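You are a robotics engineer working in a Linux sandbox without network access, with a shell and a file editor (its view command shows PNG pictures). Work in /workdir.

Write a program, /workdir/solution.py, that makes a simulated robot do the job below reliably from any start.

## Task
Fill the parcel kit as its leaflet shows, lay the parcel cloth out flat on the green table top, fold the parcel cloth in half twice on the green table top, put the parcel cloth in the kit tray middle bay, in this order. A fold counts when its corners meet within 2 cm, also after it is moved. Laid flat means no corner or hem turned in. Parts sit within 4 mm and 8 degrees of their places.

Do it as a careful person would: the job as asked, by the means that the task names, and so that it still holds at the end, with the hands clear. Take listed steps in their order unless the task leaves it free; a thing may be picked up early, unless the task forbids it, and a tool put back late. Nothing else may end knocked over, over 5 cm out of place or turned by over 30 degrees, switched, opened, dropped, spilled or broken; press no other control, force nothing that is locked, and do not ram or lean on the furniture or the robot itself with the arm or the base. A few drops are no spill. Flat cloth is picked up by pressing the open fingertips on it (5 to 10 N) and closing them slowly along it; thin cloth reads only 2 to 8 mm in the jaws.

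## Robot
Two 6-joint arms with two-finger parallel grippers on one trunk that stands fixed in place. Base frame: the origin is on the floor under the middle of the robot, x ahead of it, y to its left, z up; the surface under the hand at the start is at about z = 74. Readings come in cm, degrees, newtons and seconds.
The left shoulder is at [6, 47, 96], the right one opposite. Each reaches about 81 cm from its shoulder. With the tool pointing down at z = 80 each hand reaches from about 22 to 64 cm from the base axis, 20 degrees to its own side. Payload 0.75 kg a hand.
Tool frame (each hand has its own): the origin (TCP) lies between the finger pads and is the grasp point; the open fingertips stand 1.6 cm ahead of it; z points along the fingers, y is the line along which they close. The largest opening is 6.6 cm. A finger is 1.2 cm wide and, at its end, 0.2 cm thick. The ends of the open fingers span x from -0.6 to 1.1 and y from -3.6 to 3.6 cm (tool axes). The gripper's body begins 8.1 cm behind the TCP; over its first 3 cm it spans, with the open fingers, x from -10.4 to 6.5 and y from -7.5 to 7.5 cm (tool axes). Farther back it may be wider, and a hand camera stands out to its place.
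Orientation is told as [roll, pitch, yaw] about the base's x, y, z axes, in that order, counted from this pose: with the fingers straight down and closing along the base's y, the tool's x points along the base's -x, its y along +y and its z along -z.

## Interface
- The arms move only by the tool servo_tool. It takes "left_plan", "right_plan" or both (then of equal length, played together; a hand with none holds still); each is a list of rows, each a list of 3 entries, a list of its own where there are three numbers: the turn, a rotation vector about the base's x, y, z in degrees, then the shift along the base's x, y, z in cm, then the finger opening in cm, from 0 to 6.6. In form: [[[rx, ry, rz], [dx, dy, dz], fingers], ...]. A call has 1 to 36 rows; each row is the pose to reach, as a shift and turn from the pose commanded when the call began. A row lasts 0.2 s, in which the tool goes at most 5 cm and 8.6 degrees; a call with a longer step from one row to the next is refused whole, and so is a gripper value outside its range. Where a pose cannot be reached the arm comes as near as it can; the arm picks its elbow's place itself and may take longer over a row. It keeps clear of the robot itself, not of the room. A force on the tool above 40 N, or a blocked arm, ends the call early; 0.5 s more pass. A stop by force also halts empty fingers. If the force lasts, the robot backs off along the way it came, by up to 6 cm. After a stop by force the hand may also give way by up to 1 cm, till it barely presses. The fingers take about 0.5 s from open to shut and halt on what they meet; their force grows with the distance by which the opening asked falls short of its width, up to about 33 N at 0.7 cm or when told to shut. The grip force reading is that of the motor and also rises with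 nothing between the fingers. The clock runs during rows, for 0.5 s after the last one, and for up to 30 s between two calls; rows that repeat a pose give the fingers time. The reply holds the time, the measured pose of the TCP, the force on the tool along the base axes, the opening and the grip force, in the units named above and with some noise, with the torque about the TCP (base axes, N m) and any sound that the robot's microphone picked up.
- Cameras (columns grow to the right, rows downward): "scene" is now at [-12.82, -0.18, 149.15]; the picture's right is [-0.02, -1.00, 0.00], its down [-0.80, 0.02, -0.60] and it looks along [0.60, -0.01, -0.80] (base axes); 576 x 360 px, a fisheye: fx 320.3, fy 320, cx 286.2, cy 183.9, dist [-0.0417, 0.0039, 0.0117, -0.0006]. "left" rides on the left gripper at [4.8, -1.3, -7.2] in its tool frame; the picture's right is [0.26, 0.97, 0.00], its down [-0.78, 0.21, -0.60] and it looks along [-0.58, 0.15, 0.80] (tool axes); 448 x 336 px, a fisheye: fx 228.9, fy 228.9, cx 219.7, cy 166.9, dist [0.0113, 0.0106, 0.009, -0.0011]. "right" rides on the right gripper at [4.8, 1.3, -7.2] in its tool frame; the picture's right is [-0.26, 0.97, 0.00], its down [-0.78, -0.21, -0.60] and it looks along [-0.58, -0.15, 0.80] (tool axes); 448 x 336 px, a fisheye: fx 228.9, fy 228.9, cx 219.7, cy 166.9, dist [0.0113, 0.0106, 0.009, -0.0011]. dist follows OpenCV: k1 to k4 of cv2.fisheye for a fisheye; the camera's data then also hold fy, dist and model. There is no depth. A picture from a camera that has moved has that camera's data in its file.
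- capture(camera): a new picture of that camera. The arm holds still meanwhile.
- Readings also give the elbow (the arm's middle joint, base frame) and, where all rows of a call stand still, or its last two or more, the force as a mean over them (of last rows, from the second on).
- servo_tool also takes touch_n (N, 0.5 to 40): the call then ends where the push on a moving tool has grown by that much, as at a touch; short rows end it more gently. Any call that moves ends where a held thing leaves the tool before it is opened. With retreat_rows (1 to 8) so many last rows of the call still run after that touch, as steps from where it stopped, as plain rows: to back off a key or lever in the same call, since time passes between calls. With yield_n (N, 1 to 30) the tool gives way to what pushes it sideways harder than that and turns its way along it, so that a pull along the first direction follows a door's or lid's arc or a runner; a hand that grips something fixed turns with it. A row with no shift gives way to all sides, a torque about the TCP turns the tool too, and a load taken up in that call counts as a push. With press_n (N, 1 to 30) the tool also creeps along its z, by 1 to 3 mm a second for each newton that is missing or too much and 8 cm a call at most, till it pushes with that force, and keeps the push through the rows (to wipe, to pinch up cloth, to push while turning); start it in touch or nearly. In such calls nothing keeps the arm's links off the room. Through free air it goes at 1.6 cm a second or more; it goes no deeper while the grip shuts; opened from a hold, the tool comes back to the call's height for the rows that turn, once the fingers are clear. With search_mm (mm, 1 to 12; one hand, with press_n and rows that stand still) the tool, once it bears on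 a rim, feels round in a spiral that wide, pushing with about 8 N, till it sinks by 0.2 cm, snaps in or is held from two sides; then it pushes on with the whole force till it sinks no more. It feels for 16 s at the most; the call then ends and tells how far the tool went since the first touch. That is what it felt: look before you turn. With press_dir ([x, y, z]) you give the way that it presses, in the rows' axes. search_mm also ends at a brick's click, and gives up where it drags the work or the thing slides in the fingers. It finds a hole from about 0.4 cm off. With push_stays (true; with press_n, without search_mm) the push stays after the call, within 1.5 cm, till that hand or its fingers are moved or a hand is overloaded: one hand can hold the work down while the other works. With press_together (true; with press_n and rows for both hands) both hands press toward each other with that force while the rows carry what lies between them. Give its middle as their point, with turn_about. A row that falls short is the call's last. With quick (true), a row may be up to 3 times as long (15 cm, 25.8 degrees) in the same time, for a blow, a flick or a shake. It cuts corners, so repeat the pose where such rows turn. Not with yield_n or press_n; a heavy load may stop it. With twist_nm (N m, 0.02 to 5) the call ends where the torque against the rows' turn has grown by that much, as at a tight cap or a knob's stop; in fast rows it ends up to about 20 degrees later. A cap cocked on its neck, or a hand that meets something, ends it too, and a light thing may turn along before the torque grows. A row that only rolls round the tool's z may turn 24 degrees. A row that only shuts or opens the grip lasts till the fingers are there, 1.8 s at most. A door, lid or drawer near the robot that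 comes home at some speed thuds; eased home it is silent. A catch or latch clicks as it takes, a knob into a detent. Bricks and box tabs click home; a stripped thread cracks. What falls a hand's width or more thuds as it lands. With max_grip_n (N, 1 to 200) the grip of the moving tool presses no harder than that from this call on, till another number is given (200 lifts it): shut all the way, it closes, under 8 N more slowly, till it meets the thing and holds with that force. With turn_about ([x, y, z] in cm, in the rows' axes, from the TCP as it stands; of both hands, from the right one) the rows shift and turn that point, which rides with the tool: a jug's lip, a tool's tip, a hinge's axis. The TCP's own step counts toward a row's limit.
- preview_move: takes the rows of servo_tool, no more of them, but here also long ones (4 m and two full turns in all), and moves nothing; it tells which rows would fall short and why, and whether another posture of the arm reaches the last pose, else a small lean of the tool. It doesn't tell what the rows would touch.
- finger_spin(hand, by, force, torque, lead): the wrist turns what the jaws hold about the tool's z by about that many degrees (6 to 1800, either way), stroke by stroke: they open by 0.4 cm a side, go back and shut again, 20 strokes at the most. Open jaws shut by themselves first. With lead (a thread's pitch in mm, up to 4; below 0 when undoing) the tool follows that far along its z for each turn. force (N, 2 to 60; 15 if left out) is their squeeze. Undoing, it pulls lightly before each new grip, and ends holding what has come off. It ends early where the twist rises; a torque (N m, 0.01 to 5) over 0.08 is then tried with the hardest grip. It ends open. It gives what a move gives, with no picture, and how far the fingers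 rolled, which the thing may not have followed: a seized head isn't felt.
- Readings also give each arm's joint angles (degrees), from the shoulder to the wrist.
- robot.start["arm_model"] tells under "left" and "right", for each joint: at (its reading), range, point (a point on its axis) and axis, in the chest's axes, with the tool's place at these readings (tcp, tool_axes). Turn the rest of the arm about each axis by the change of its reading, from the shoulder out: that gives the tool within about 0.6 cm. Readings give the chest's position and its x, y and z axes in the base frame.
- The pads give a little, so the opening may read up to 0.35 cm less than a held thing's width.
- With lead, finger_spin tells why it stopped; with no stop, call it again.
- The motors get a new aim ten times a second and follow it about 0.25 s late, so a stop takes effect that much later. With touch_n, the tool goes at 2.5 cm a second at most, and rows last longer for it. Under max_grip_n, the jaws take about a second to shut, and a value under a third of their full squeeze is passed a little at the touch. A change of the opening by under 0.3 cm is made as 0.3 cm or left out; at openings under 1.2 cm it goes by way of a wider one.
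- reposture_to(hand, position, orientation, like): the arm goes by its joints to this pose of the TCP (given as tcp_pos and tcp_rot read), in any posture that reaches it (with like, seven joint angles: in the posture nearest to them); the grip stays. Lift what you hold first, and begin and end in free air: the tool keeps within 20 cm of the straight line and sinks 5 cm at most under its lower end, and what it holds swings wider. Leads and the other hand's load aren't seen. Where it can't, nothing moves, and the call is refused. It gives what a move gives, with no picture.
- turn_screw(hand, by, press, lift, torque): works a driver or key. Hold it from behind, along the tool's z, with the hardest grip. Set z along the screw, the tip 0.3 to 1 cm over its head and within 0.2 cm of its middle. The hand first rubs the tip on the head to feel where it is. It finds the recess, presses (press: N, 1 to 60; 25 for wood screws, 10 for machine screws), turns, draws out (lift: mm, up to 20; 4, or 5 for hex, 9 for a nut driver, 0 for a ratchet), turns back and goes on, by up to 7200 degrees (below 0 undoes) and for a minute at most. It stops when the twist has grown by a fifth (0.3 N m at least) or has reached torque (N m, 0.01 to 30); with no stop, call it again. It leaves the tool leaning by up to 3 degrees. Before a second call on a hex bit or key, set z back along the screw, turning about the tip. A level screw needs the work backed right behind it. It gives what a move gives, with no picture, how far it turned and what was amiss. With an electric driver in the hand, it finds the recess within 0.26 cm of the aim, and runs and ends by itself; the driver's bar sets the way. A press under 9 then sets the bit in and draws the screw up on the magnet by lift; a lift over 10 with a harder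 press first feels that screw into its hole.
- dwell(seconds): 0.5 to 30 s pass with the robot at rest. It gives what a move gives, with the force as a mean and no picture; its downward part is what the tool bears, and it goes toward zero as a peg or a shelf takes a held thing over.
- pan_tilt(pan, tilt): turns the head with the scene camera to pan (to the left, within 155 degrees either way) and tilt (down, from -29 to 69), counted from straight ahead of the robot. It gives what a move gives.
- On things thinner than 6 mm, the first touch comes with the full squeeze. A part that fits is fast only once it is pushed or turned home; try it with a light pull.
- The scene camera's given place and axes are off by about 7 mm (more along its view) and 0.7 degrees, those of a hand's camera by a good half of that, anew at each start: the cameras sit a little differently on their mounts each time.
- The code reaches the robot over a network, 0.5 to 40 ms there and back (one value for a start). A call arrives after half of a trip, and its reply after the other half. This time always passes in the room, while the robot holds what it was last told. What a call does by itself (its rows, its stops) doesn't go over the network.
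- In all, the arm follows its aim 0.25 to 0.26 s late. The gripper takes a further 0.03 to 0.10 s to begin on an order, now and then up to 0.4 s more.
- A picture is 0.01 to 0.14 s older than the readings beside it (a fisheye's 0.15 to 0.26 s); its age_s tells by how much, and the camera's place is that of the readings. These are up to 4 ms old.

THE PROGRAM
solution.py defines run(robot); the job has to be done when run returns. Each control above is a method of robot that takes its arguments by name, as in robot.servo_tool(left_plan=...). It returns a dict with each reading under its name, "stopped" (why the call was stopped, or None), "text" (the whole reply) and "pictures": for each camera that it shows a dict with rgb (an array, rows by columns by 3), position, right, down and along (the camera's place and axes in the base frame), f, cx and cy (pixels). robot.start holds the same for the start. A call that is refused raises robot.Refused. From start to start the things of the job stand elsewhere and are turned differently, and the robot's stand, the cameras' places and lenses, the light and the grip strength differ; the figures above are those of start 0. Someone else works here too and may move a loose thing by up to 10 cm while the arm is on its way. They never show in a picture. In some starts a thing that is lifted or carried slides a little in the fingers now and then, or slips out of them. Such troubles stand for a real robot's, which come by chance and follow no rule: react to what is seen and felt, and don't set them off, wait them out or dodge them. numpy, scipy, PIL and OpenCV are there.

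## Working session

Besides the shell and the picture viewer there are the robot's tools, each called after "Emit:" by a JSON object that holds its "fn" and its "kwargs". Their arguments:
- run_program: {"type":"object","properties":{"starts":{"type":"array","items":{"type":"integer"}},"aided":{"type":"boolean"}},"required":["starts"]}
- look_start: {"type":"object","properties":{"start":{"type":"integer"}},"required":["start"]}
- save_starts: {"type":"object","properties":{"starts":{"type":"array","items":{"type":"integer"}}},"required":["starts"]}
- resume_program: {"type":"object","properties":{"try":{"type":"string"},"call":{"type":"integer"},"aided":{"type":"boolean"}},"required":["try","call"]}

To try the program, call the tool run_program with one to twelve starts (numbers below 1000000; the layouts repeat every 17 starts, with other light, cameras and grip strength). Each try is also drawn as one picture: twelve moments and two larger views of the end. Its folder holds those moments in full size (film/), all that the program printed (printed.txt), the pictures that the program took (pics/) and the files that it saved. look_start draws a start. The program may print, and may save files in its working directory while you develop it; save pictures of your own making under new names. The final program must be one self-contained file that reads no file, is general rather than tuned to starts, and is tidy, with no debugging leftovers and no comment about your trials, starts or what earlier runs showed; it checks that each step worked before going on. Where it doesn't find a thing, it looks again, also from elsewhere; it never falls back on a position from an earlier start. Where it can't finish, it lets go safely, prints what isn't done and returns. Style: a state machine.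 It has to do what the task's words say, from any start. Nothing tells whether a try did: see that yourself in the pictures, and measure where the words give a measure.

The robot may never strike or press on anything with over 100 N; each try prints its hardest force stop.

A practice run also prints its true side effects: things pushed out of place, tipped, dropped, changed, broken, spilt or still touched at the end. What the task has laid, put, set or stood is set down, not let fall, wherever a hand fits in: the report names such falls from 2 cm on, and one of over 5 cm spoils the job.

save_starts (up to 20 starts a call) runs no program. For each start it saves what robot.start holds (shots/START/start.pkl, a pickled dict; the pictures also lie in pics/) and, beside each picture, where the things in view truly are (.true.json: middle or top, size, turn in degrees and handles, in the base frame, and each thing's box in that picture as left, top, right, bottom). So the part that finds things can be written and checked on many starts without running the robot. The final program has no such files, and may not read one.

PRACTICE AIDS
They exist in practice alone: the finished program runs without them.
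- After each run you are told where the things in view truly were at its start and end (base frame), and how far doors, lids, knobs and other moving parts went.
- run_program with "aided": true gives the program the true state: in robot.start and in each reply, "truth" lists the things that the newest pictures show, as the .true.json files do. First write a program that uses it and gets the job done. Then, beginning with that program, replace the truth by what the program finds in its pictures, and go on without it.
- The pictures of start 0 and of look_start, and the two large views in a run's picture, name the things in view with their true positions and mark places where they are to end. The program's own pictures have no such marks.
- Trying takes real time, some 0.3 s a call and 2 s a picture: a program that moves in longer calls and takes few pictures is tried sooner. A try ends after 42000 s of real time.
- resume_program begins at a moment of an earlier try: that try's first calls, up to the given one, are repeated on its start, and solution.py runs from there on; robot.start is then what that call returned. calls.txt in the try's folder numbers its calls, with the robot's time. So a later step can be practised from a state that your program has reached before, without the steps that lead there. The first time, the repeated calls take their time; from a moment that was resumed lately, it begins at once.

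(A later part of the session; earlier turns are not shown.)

```bash
cd /workdir && cat src/d_rig.py src/e_find.py
```

```text
# ---------------------------------------------------------------- the robot in its room

class Thing:
    """Something on the table or in a hand; T is None while its place is not known."""

    def __init__(self, shape, T=None):
        self.shape, self.T, self.placed = shape, T, False
        self.handled = 0

    def distance(self, points):
        return self.shape.distance(apply(inv(self.T), points))

    @property
    def middle(self):
        return apply(self.T, self.shape.length / 2 * Z) if isinstance(self.shape, Part) else pos(self.T)

    @property
    def top(self):
        return TABLE + (27 if self.shape is LEAFLET else 10)

    @property
    def standing(self):
        return self.T[2, 2] > 0.9


class Rig:
    """Moves the arms clear of what is known to stand about, and takes pictures."""

    def __init__(self, robot):
        self.robot = robot
        self.arms = self.left, self.right = [Arm(name, robot.start) for name in ("left", "right")]
        self.things = []
        self.calibration = self.reference = None

    def other(self, arm):
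        return self.left if arm is self.right else self.right

    def call(self, name, **arguments):
        try:
            reply = getattr(self.robot, name)(**arguments)
        except self.robot.Refused as refusal:
            raise Retry(f"{name} was refused: {refusal}")
        dbg.STATE['n'] += 1; dbg.STATE['t'] = reply.get('time', dbg.STATE['t']); dbg.STATE['truth'] = reply.get('truth') or dbg.STATE.get('truth')  # DBG
        if name == 'servo_tool' and reply['text'].split('time:')[0].strip(): log('TEXT', reply.get('stopped'), reply['text'].split('time:')[0][:300])  # DBG
        if "left_tcp_pos" in reply:
            for arm in self.arms:
                arm.read(reply)
                if reply.get("stopped"):
                    arm.resync()
        return reply

    # ------------------------------------------------------------ moving

    def follow(self, paths, free=True, openings=None, **options):
        """Plays joint paths together, the fingers going evenly to any openings; free: nothing is to be touched."""
        count = max(len(path) for path in paths.values()) + 1
        grips = {arm: np.full(count, arm.grip) for arm in paths}
        for arm, opening in (openings or {}).items():
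            arm.grip = opening
            grips[arm] = np.interp(np.arange(count), (-1, count - 2), (arm.width, opening)).clip(0, OPEN)
        paths = {arm: np.vstack([path] + [path[-1]] * (count - len(path))) for arm, path in paths.items()}
        plans = {arm: arm.commands(path) for arm, path in paths.items()}
        starts, done = {arm: arm.joints for arm in paths}, 0
        while done < count:
            rows = {arm: self.rows(arm, poses[done:done + 36], grips[arm][done:]) for arm, poses in plans.items()}
            length = min(len(r) for r in rows.values())
            reply = self.call("servo_tool", **{arm.name + "_plan": r[:length] for arm, r in rows.items()}, **options)
            if reply["stopped"]:
                return reply["stopped"]
            for arm, r in rows.items():
                spin, shift, _ = r[length - 1]
                arm.command = pose(pos(arm.command) + shift, rot(spin) @ arm.command[:3, :3])
            done += length
            if any(norm(pos(arm.command) - pos(arm.fk(arm.q))) > 5 for arm in paths):
                for arm in paths:
                    arm.resync()
                return "the arm fell short"
        for arm, path in paths.items():
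            if free:
                arm.learn(path[-1] - (path[-4] if count > 3 else starts[arm]))
        return None

    @staticmethod
    def rows(arm, poses, grips):
        """Servo rows to as many of these poses as one call can take."""
        rows, last = [], np.zeros(6)
        for T, grip in zip(poses, grips):
            row = np.r_[rotvec(T[:3, :3] @ arm.command[:3, :3].T), pos(T) - pos(arm.command)]
            excess = max(norm(row[:3] - last[:3]) / 8.4, norm(row[3:] - last[3:]) / 4.9)
            if excess > 1 and rows:
                break
            last = row / max(excess, 1)
            rows.append([last[:3].tolist(), last[3:].tolist(), float(grip)])
        return rows

    def must(self, paths, **options):
        stopped = self.follow(paths, **options)
        if stopped:
            raise Retry(f"a move was stopped: {stopped}")

    def slide(self, arm, *poses, step=3.0, **options):
        """Moves the tool straight through these poses."""
        self.must({arm: self.way(arm, poses, step)}, **options)

    @staticmethod
    def way(arm, poses, step):
        path = np.vstack([arm.line(A, B, step) for A, B in zip([arm.tcp, *poses], poses)])
        if np.abs(np.diff(np.vstack([arm.joints, path]), axis=0)).max() > 40:
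            raise Retry(f"the {arm.name} arm cannot go that way")
        return path

    def glide(self, stops, step=2.0, **options):
        """Moves the tools in step with each other, each straight through its list of poses."""
        stops = {arm: [arm.tcp, *poses] for arm, poses in stops.items()}
        legs = {arm: [(A, pos(B) - pos(A), rotvec(B[:3, :3] @ A[:3, :3].T)) for A, B in zip(poses, poses[1:])]
                for arm, poses in stops.items()}
        rows = np.max([[max(norm(shift) / step, norm(spin) / 6, 1e-3) for _, shift, spin in own]
                       for own in legs.values()], 0)
        ends = np.r_[0, np.cumsum(rows)]
        moments = np.interp(eased(ends[-1]) * ends[-1], ends, np.arange(len(ends)))
        paths = {}
        for arm, own in legs.items():
            index = np.minimum(moments.astype(int), len(own) - 1)
            poses = [pose(pos(own[k][0]) + s * own[k][1], rot(s * own[k][2]) @ own[k][0][:3, :3])
                     for k, s in zip(index, moments - index)]
            paths[arm] = arm.ik(np.array(poses))[0]
            if np.abs(np.diff(np.vstack([arm.joints, paths[arm]]), axis=0)).max() > 40:
                raise Retry(f"the {arm.name} arm cannot go that way")
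        self.must(paths, **options)

    def settle(self, arm, T, point=(0, 0, 0), within=0.06):
        """Corrects the last bit, until this point of the tool is over its place at T."""
        for _ in range(4):
            miss = apply(arm.tcp, point) - apply(T, point)
            log('settle', miss) if VERBOSE else 0  # DBG
            if norm(miss * (1, 1, 0.3)) < within:
                return
            self.must({arm: arm.ik(T)[0][None]})

    def fingers(self, openings, force=200, step=OPEN):
        """Opens or shuts the fingers by so many cm a row; tells whether nothing stopped them."""
        for attempt in range(3):
            count = int(np.ceil(max(abs(opening - arm.width) for arm, opening in openings.items()) / step))
            plans = {}
            for arm, opening in openings.items():
                arm.grip = float(np.clip(opening, 0, OPEN))
                widths = np.r_[np.linspace(min(arm.width, OPEN), arm.grip, count + 1)[1:], arm.grip].clip(0)
                plans[arm.name + "_plan"] = [[[0, 0, 0], [0, 0, 0], width] for width in widths.tolist()]
            if not self.call("servo_tool", max_grip_n=force, **plans)["stopped"]:
                return attempt == 0
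        raise Retry("the fingers keep being stopped")

    # ------------------------------------------------------------ keeping clear

    def clearance(self, arm, poses, opening=None, ignore=(), alone=False, loaded=False):
        """For each tool pose, the arm's least distance from the things, the stand and the other arm."""
        centres, radii = arm.balls(poses, max(arm.width, arm.grip) if opening is None else opening)
        allowance = 2.0 * (radii == 0)
        if loaded and arm.load:
            skin = arm.load.shape.skin
            centres = np.concatenate([centres, apply(poses @ arm.held, skin)], -2)
            radii, allowance = (np.r_[values, np.zeros(len(skin))] for values in (radii, allowance))
        above = (centres[..., 2] - radii - TABLE + allowance).min(-1)
        gaps = box_distance(centres - np.mean(STAND, 0), (STAND[1] - STAND[0]) / 2)
        carried = [a.load for a in self.arms]
        for thing in self.things:
            if thing.T is not None and thing not in ignore and thing not in carried:
                near = centres[..., 2] - radii < thing.top + 4
                gaps[near] = np.minimum(gaps[near], thing.distance(centres[near]))
        least = np.minimum((gaps - radii).min(-1), above)
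        other = self.other(arm)
        if not alone and norm(pos(other.tcp) - pos(other.park)) > 8:
            least = np.minimum(least, apart((centres, radii), other.balls(other.tcp, other.width)))
        return least

    def effort(self, arm, poses, starts, opening, ignore):
        """What it costs to bring the tool from starts to poses; infinite where it cannot."""
        (q, margin), (q_start, margin_start) = arm.ik(poses), arm.ik(starts)
        margin = np.minimum(margin, margin_start)
        able = (margin > 1) & (np.abs(q - q_start).max(-1) < 60)
        gaps = np.full(len(poses), np.inf)
        for share in (0,) if starts is poses else (0, 0.25, 1):
            if able.any():
                ways = shifted(poses[able], share * (pos(starts) - pos(poses))[able])
                gaps[able] = np.minimum(gaps[able], self.clearance(arm, ways, opening, ignore, alone=True))
                able &= gaps > 0.05
        return np.where(able, 1.2 * np.maximum(0, 1.8 - gaps) ** 2 + np.maximum(0, 1 - margin / 10)
                        + np.abs(q[:, 5] - arm.joints[5]) / 250, np.inf)

    def route(self, arm, goal, ignore=()):
        """A joint path to the goal that keeps clear of everything."""
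        here, end = arm.tcp, arm.ik(goal)[0]
        ends = self.clearance(arm, np.array([here, goal]), ignore=ignore, loaded=True)

        def ways():
            yield arm.sweep(arm.joints, end)
            middles = [None] + [arm.ik(pose(arm.shoulder + turn(2, yaw) @ (out, 0, up), tool(yaw)))[0]
                                for out, up in ((28, 8), (22, 14)) for yaw in
                                heading(pos(np.array([here, goal])) - arm.shoulder)]
            for middle, height in itertools.product(middles, (89, 94, 99, 104, 110)):
                A, B = (shifted(T, max(0, height - T[2, 3]) * Z) for T in (here, goal))
                stops, margins = arm.ik(np.array([A, B]))
                if margins.min() > -2:
                    stops = stops if middle is None else [stops[0], middle, stops[1]]
                    yield np.vstack([arm.line(here, A)] * int(A[2, 3] > here[2, 3])
                                    + [arm.sweep(a, b) for a, b in zip(stops, stops[1:])]
                                    + [arm.line(B, goal)] * int(B[2, 3] > goal[2, 3]))

        best = (-np.inf, None)
        for path in ways():
            fine = np.vstack([path, (path + np.vstack([arm.joints, path[:-1]])) / 2])
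            poses = arm.fk(fine)
            wanted = np.minimum(3.0, np.min([gap + 0.12 * norm(pos(poses) - pos(T))
                                             for gap, T in zip(ends, (here, goal))], 0))
            spare = (self.clearance(arm, poses, ignore=ignore, loaded=True) - wanted).min()
            if spare > -0.3:
                return path
            best = max(best, (spare, path), key=lambda entry: entry[0])
        log('route: tight', best[0], ends, here, goal)  # DBG
        if best[0] < -1.5:
            raise Retry(f"no free way for the {arm.name} arm")
        return best[1]

    def go(self, arm, goal, ignore=()):
        self.must({arm: self.route(arm, goal, ignore)})

    def go_all(self, goals):
        """Moves the arms to their goals, together where their ways keep apart."""
        if len(goals) == 2:
            try:
                paths = {arm: self.route(arm, goal) for arm, goal in goals.items()}
            except Retry:
                paths = None
            if paths:
                rows = np.arange(max(map(len, paths.values())))
                balls = [arm.balls(arm.fk(path[np.minimum(rows, len(path) - 1)]), OPEN) for arm, path in paths.items()]
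                if apart(*balls).min() > 3:
                    return self.must(paths)
        for arm in sorted(goals, key=lambda a: -self.clearance(a, goals[a][None])[0]):
            self.go(arm, goals[arm])

    def rise(self, arm):
        """Lifts the tool out from among the things."""
        T = arm.tcp
        if T[2, 3] < 88:
            way = unit(Z - T[:3, 2]) * (90 - T[2, 3])
            self.follow({arm: self.way(arm, [shifted(T, way)], 2.0)})

    def park(self, *arms):
        self.go_all({arm: arm.park for arm in arms if norm(pos(arm.tcp) - pos(arm.park)) > 3})

    # ------------------------------------------------------------ looking

    def picture(self, arm=None):
        """A view from this arm's camera, or from the head."""
        name = arm.name if arm else "scene"
        picture = self.call("capture", camera=name)["pictures"][name]
        if arm:
            view = View(picture, arm.tcp @ arm.mount, self.reference)
            view.arm, view.q = arm, arm.q
            view.hide_fingers(arm.tcp, arm.width)
            if arm.width > OPEN - 0.2:
                arm.sight = copy.copy(view)
                view.hidden = view.hidden.copy()
        else:
            self.calibration = self.calibration or Calibration(self.arms, camera_pose(picture))
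            view = View(picture, self.calibration.scene, self.reference)
            self.reference = view.reference
        for seen in self.arms:
            if seen is not arm:
                centres, radii = seen.balls(seen.tcp, seen.width)
                view.hide_balls(centres, np.maximum(radii, 0.5))
        return view

    def viewpoint(self, arm, target, distance, yaws=range(-165, 181, 15), pitches=(15, 0, 30, -15, -30, -45),
                  rolls=(0,), points=None):
        """A tool pose from which the camera has the target, and most of the points, in the free part of its picture."""
        angles = mesh(yaws, pitches, rolls)
        R = tool(*angles.T)
        poses = pose(target - R @ (distance * unit(np.array([-0.25, 0, 1])) + pos(arm.mount)), R)
        q, margin = arm.ik(poses)
        cost = (np.abs(q - arm.joints).max(1) / 90 + np.abs(angles[:, 1] - pitches[0]) / 30
                + 100 * (margin < 3) + 100 * (self.clearance(arm, poses, loaded=True) < 3))
        for k in np.flatnonzero(cost < 100) if points is not None else ():
            arm.sight.frame = poses[k] @ arm.mount
            cost[k] += 20 * (1 - arm.sight.sees(points).mean())
        return poses[cost.argmin()] if cost.min() < 100 else None


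def apart(one, two):
    """The least gap between two sets of balls."""
    (a, ra), (b, rb) = one, two
    square = (a * a).sum(-1)[..., None] + (b * b).sum(-1)[..., None, :] - 2 * a @ np.swapaxes(b, -1, -2)
    return (np.sqrt(np.maximum(square, 0)) - ra[:, None] - rb).min((-1, -2))


# ---------------------------------------------------------------- finding things
< truncated lines 298-302 >
... 10, 0, 27), (-45, 35, 22, 30), (0, -12, 0, 26),
              (45, 35, -22, 30), (90, 10, 0, 27), (140, 5, 0, 28))
    LOOKOUTS = ((26, 0), (26, 22), (26, -22), (48, -14), (48, 10), (28, 45), (60, -10), (45, 40), (55, -40), (30, -60))

    def __init__(self, rig):
        self.rig = rig
        self.tray, self.black, self.pink, self.leaflet = map(Thing, (TRAY, BLACK, PINK, LEAFLET))
        self.parts = [Thing(shape) for shape in (REEL, REEL, BOTTLE, BOTTLE, CANDLE, CANDLE, WAX, WAX, SEAL)]
        self.cloth = Thing(None)
        rig.things = [self.tray, self.black, self.pink, self.leaflet, self.cloth] + self.parts
        self.scene = self.trace = self.hint = None
        self.front = 22.0
        self.low, self.high = np.array([18.5, -80.0]), np.array([75.0, 66.0])

    def loose(self, things):
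        return [t for t in things if not t.placed and all(t is not arm.load for arm in self.rig.arms)]

    def lose(self, thing):
        self.trace, thing.T = thing.middle, None

    def overview(self):
        """Looks over the table with the head's camera and notes what has been moved."""
        self.scene = self.rig.picture()
        score, T = LEAFLET.search([self.scene])
        if self.leaflet.T is None or (score > 0.27 and norm(pos(T) - pos(self.leaflet.T)) > 1.5):
            self.leaflet.T = T
        self.find_heap()
        for thing in self.loose([self.tray, self.black, self.pink]):
            self.follow(thing, self.scene)
            if self.tray.T is None:
                raise Retry("the kit tray is not in sight")
        return self.scene

    def follow(self, slab, scene):
        fit = self.find_slab(slab, scene, 12)
        if fit and (slab.T is None or norm((pos(fit.T) - pos(slab.T))[:2]) > 1.5):
            self.lay(slab, fit.T)

    def find_heap(self):
        chart = Chart(self.low - 4, self.high + 4, 0.5)
        values, seen = chart.draw(self.scene, self.scene.share("cloth", "white", "tinted"), TABLE + 1)
        local = apply(inv(self.leaflet.T), on_table(chart.xy))
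        seen &= (local[..., 0] < -1) | (np.abs(local[..., 1]) > LEAFLET.WIDTH / 2 + 1.5)
        mask = largest(cv2.morphologyEx(np.uint8(seen & (values > 0.4)), cv2.MORPH_OPEN, np.ones((5, 5))), 5)
        if mask.sum() * chart.step ** 2 > 120:
            self.cloth.shape, self.cloth.T = Heap(chart, mask), np.eye(4)

    def find_top(self, views):
        """Notes how far the green top reaches."""
        chart = Chart((17.9, -85), (80, 75), 0.33)
        drawn = [chart.draw(view, view.share("table"), TABLE) for view in views]
        green, seen = sum(values * seen for values, seen in drawn), sum(seen for _, seen in drawn)
        rows, columns = (np.flatnonzero(green.sum(axis) > 0.25 * seen.sum(axis) + 10) for axis in (1, 0))
        if len(rows) and len(columns):
            first, last = chart.place([(rows[0], columns[0]), (rows[-1], columns[-1])])
            self.front = first[0]
            self.low, self.high = np.maximum(self.low, first - 1.5), np.minimum(self.high, last + 1.5)
        log('front', self.front, self.low, self.high)  # DBG

    # ------------------------------------------------------------ the tray and the blocks

    def lay(self, thing, T):
        """Notes the level place of the tray or a block; what sits in it goes along."""
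        top = thing.shape.top + 0.4 * (thing is not self.tray and TRAY.beside(self.tray.T, pos(T)) < 0)
        before, thing.T = thing.T, pose([*pos(T)[:2], top], turn(2, heading(T[:, 0])))
        if thing is self.tray and before is not None:
            for other in self.rig.things:
                if other.placed:
                    other.T = thing.T @ inv(before) @ other.T

    def find_slab(self, thing, view, radius, slack=(0.7, 0.7, 3, 1.5, 1.5, 0.7), reaches=(5, 3, 2, 2), least=None):
        """The best fit near the last known place, or anywhere if there is none."""
        shape, T = thing.shape, thing.T
        if T is None:
            starts = shape.search([view], self.low, self.high, shape.top, np.arange(-90, 90, 4))
        else:
            turns = np.arange(-3, 4) * min(1.0 * radius, 6) + heading(T[:, 0])
            starts = [T] + shape.search([view], pos(T) - radius, pos(T) + radius, T[2, 3], turns, 2)
        fit = max((Fit([view], shape, start, slack, reaches) for start in starts), key=lambda f: f.count)
        log('slab', shape.name, fit.count, fit.quality, fit.T)  # DBG
        least = least or (0.5 if view.arm else 0.25 if shape is TRAY or T is None else 0.6)
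        return fit if fit.quality > least and fit.count > 100 * min(least, 0.5) else None

    def find_block(self, block, view, radius=12):
        """Finds a block again, lying level or resting askew on something; tells whether it did."""
        shape, T = block.shape, block.T
        fits = [self.find_slab(block, view, 1, (0.3, 0.3, 2, 0.5, 0.5, 0.1), least=0.3)]
        if not fits[0] or fits[0].quality < 0.5:
            fits.append(self.find_slab(block, view, radius, (0.3, 0.3, 2, 1.5, 1.5, 0.1), least=0.3))
        fit = max(filter(None, fits), key=lambda f: f.quality, default=None)
        if not fit or fit.quality < 0.5:
            turns = np.arange(-30, 31, 5) + heading(T[:, 0])
            starts = [start @ pose(R=turn(1, tilt)) for z in shape.top + np.array([0.3, 1.6, 3.0])
                      for start in shape.search([view], pos(T) - radius, pos(T) + radius, z, turns, 1) for tilt in (-7, 0, 7)]
            askew = max((Fit([view], shape, start, (3, 3, 3, 1.5, 1.5, 0.8), (8, 5, 3, 2)) for start in starts),
                        key=lambda f: f.count)
            log('askew', askew.count, askew.quality, askew.T)  # DBG
            if askew.count > 35 and askew.quality > (fit.quality + 0.15 if fit else 0.38):
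                fit = askew
        if fit:
            self.lay(block, fit.T)
            if fit.T[2, 2] < np.cos(np.radians(2.5)) or fit.T[2, 3] > block.T[2, 3] + 0.7:
                block.T = fit.T
        return bool(fit)

    def calibrate(self):
        """Looks at the tray and the blocks from many sides, and fits the arms' errors to what is seen."""
        rig, calibration = self.rig, self.rig.calibration
        marks = (self.tray, self.black, self.pink)
        if any(thing.T is None for thing in marks):
            raise Retry("a foam block is not in sight")
        calibration.forget()
        views = [self.scene]

        def note(view):
            for thing in marks:
                if not view.arm or (view.sees(apply(thing.T, thing.shape.lines[:, :3])).mean() > 0.4
                                    and norm(pos(thing.T) - view.eye) < 70):
                    fit = self.find_slab(thing, view, 4, (4, 4, 4, 1.5, 1.5, 1.5), (10, 7, 4, 3, 2)) if view.arm \
                        else self.find_slab(thing, view, 2)
                    if fit:
                        calibration.add(view, thing.shape, fit)

        def sight(goals):
            goals = {arm: goal for arm, goal in goals.items() if goal is not None}
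            rig.go_all(goals)
            for arm in goals:
                views.append(rig.picture(arm))
                note(views[-1])
            calibration.solve()
            for thing in marks:
                thing.T = calibration.marks.get(thing.shape, thing.T)

        note(self.scene)
        for k, (yaw, pitch, roll, distance) in enumerate(self.SIGHTS):
            goals = {}
            for arm in rig.arms:
                near = sorted(marks, key=lambda t: norm(pos(t.T) - arm.shoulder))
                target = pos(near[k % 2 if near[0] is not self.tray else 0].T)
                facing = heading(target - arm.shoulder) + arm.sign * yaw
                goals[arm] = rig.viewpoint(arm, target, distance, facing + np.array([0, -15, 15]),
                                           (pitch, pitch - 12, pitch + 12), (arm.sign * roll,))
            sight(goals)
        for arm, thing in ((rig.right, min(marks[1:], key=lambda t: t.T[1, 3])), (rig.left, self.tray)):
            rig.park(rig.other(arm))
            for side in (-20, 20):
                facing = heading(pos(thing.T) - arm.shoulder) + side
                poses = (rig.viewpoint(arm, pos(thing.T), distance, facing + np.array([0, -10, 10]), (pitch,))
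                         for distance in range(28, 65, 4) for pitch in (-20, -32, -44))
                sight({arm: next((T for T in poses if T is not None), None)})
        log('calibration', calibration.errors[:24].reshape(2, 12), calibration.errors[24:], calibration.misfit.round(1))  # DBG
        log('marks', *[t.T for t in marks])  # DBG
        for arm in rig.arms:
            misfits = [m for m, s in zip(calibration.misfit, calibration.sightings) if s[0].arm is arm]
            if len(misfits) < 6 or np.percentile(misfits, 80) > 8:
                raise Retry(f"the {arm.name} camera's sightings do not agree")
        calibration.forget()
        self.find_top(views)
        return views

    # ------------------------------------------------------------ the small parts

    def free(self, spots, gap, ignore=()):
        points = on_table(spots, 1.0)
        free = ((spots > self.low) & (spots < self.high)).all(1)
        for thing in self.loose([self.black, self.pink] + self.parts) + [self.leaflet]:
            if thing.T is not None and thing not in ignore:
                free &= thing.distance(points) > gap
        return free

    def vacant(self, outlines, thing):
        """Which of these outlines lie on the table, clear of everything but the thing itself."""
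        others = [t for t in self.rig.things if t.T is not None and t is not thing]
        room = np.min([t.distance(on_table(outlines, 1.0)) for t in others] + [TRAY.beside(self.tray.T, outlines)], 0)
        return ((room > 1.5) & (outlines[..., 0] > self.front)).all(-1)

    def candidates(self, thing, views, spots, postures):
        spots = spots[self.free(spots, 0.5, [thing])]
        outside = TRAY.beside(self.tray.T, spots) > 0.3
        middle_bay = (np.abs(apply(inv(self.tray.T), on_table(spots))[:, :2]) < (12, 9)).all(1)
        found = [entry for lying in postures for entry in thing.shape.search(views, spots[outside | middle_bay & lying], lying)]
        return sorted(found, key=lambda entry: -entry[0])

    def refine(self, thing, views, T):
        """Fits a part that rests on the table or in the tray."""
        shape = thing.shape
        if shape.sides == 4 and T[2, 2] > 0.9 and thing.T is not None and thing.standing:
            T = pose(pos(T), thing.T[:3, :3])
        if TRAY.beside(self.tray.T, apply(T, shape.length / 2 * Z)) < 0:
            T = shifted(T, 0.4 * Z)
        spin = 5 if T[2, 2] < 0.9 or shape.sides == 4 else 0.01
        middle = apply(T, shape.length / 2 * Z)
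        depth = unit((middle - views[-1].eye) * (1, 1, 0))
        fits = [Fit(views, shape, shifted(T, by * depth), (0.01, 0.01, spin, 0.3, 0.3, 0.01), (6, 4, 2), pose(middle))
                for by in ((0, -0.7, 0.7) if len(views) == 1 else (0,))]
        thing.T = max(fits, key=lambda fit: fit.count + 3 * (fit is fits[0])).T

    def survey(self, views, postures, least):
        """Seeks the parts whose places are not known; tells whether all are known now."""
        spots = mesh(*(np.arange(a, b, 0.45) for a, b in zip(self.low, self.high)))
        missing = [t for t in self.loose(self.parts) if t.T is None]
        found = []
        for thing in {t.shape: t for t in missing}.values():
            found += [(score, T, thing.shape) for score, T in
                      self.candidates(thing, views, spots, postures or (thing.shape is WAX,))]
        log('survey', [(s.name, round(float(score), 2), pos(T)[:2].round(1).tolist()) for score, T, s in found])  # DBG
        self.hint = None
        for score, T, shape in sorted(found, key=lambda entry: -entry[0]):
            thing = next((t for t in missing if t.shape is shape and t.T is None), None)
            middle = apply(T, shape.length / 2 * Z)[:2]
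            if thing and self.free(middle[None], 0.5 if score > 0.42 else 2.0)[0]:
                if score > least:
                    self.refine(thing, [view for view in views if view.arm] or views, T)
                elif score > 0.25 and self.hint is None:
                    self.hint = middle
        return all(t.T is not None for t in missing)

    def look_around(self, views, postures=None, near=None):
        """Looks from more and more places until every loose part is found."""
        rig = self.rig
        lookouts = ([near[:2]] if near is not None else []) + list(self.LOOKOUTS)
        for k in range(len(lookouts) + 2):
            if self.survey(views, postures, 0.42 if k < 3 else 0.32):
                return True
            spot = self.hint if self.hint is not None and k in (0, 2) or not lookouts else lookouts.pop(0)
            if spot is None:
                break
            arm = min(rig.arms, key=lambda a: norm(a.shoulder[:2] - spot))
            goal = rig.viewpoint(arm, on_table(spot), 30)
            if goal is not None:
                rig.park(rig.other(arm))
                rig.go(arm, goal)
                views = views[-19:] + [rig.picture(arm)]
        return self.survey(views, (False, True), 0.36)

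    def track(self, thing, views, fit=True):
        """Finds a loose part again, near its last place or some way off; tells whether it did."""
        shape, lying = thing.shape, not thing.standing
        here = shape.rate(views, thing.T[None])[0]
        found = self.candidates(thing, views, around(thing.middle, 1.2, 0.2), (lying,)) if fit else []
        if not fit and here > 0.3:
            return True
        if not found or found[0][0] < 0.5:
            wide = self.candidates(thing, views, around(thing.middle, 13, 0.35), (False, True))
            found = [entry for entry in wide if entry[0] > max(0.5, here + 0.3)] or found
        log('track', shape.name, here, [(round(float(s), 2), pos(T)[:2].round(1).tolist(), T[2, 2].round()) for s, T in found])  # DBG
        if not found or found[0][0] < 0.25:
            return False
        self.refine(thing, views, found[0][1])
        return True

    def refresh(self, view):
        """Follows the loose parts that this view shows not to be at their places any more."""
        for thing in self.loose(self.parts):
            if thing.T is not None:
                value, weight = thing.shape.score(view, pos(thing.T)[None], thing.T[None, :3, 2])
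                if weight[0] > 0.6 and value[0] < 0.1:
                    self.track(thing, [view], fit=False)


def largest(mask, closing):
    """The largest patch of a mask, without holes."""
    mask = cv2.morphologyEx(np.uint8(mask), cv2.MORPH_CLOSE, np.ones((closing, closing)))
    outlines = cv2.findContours(mask, cv2.RETR_EXTERNAL, cv2.CHAIN_APPROX_NONE)[0]
    filled = np.zeros_like(mask)
    if outlines:
        cv2.drawContours(filled, [max(outlines, key=cv2.contourArea)], 0, 1, -1)
    return filled > 0
```

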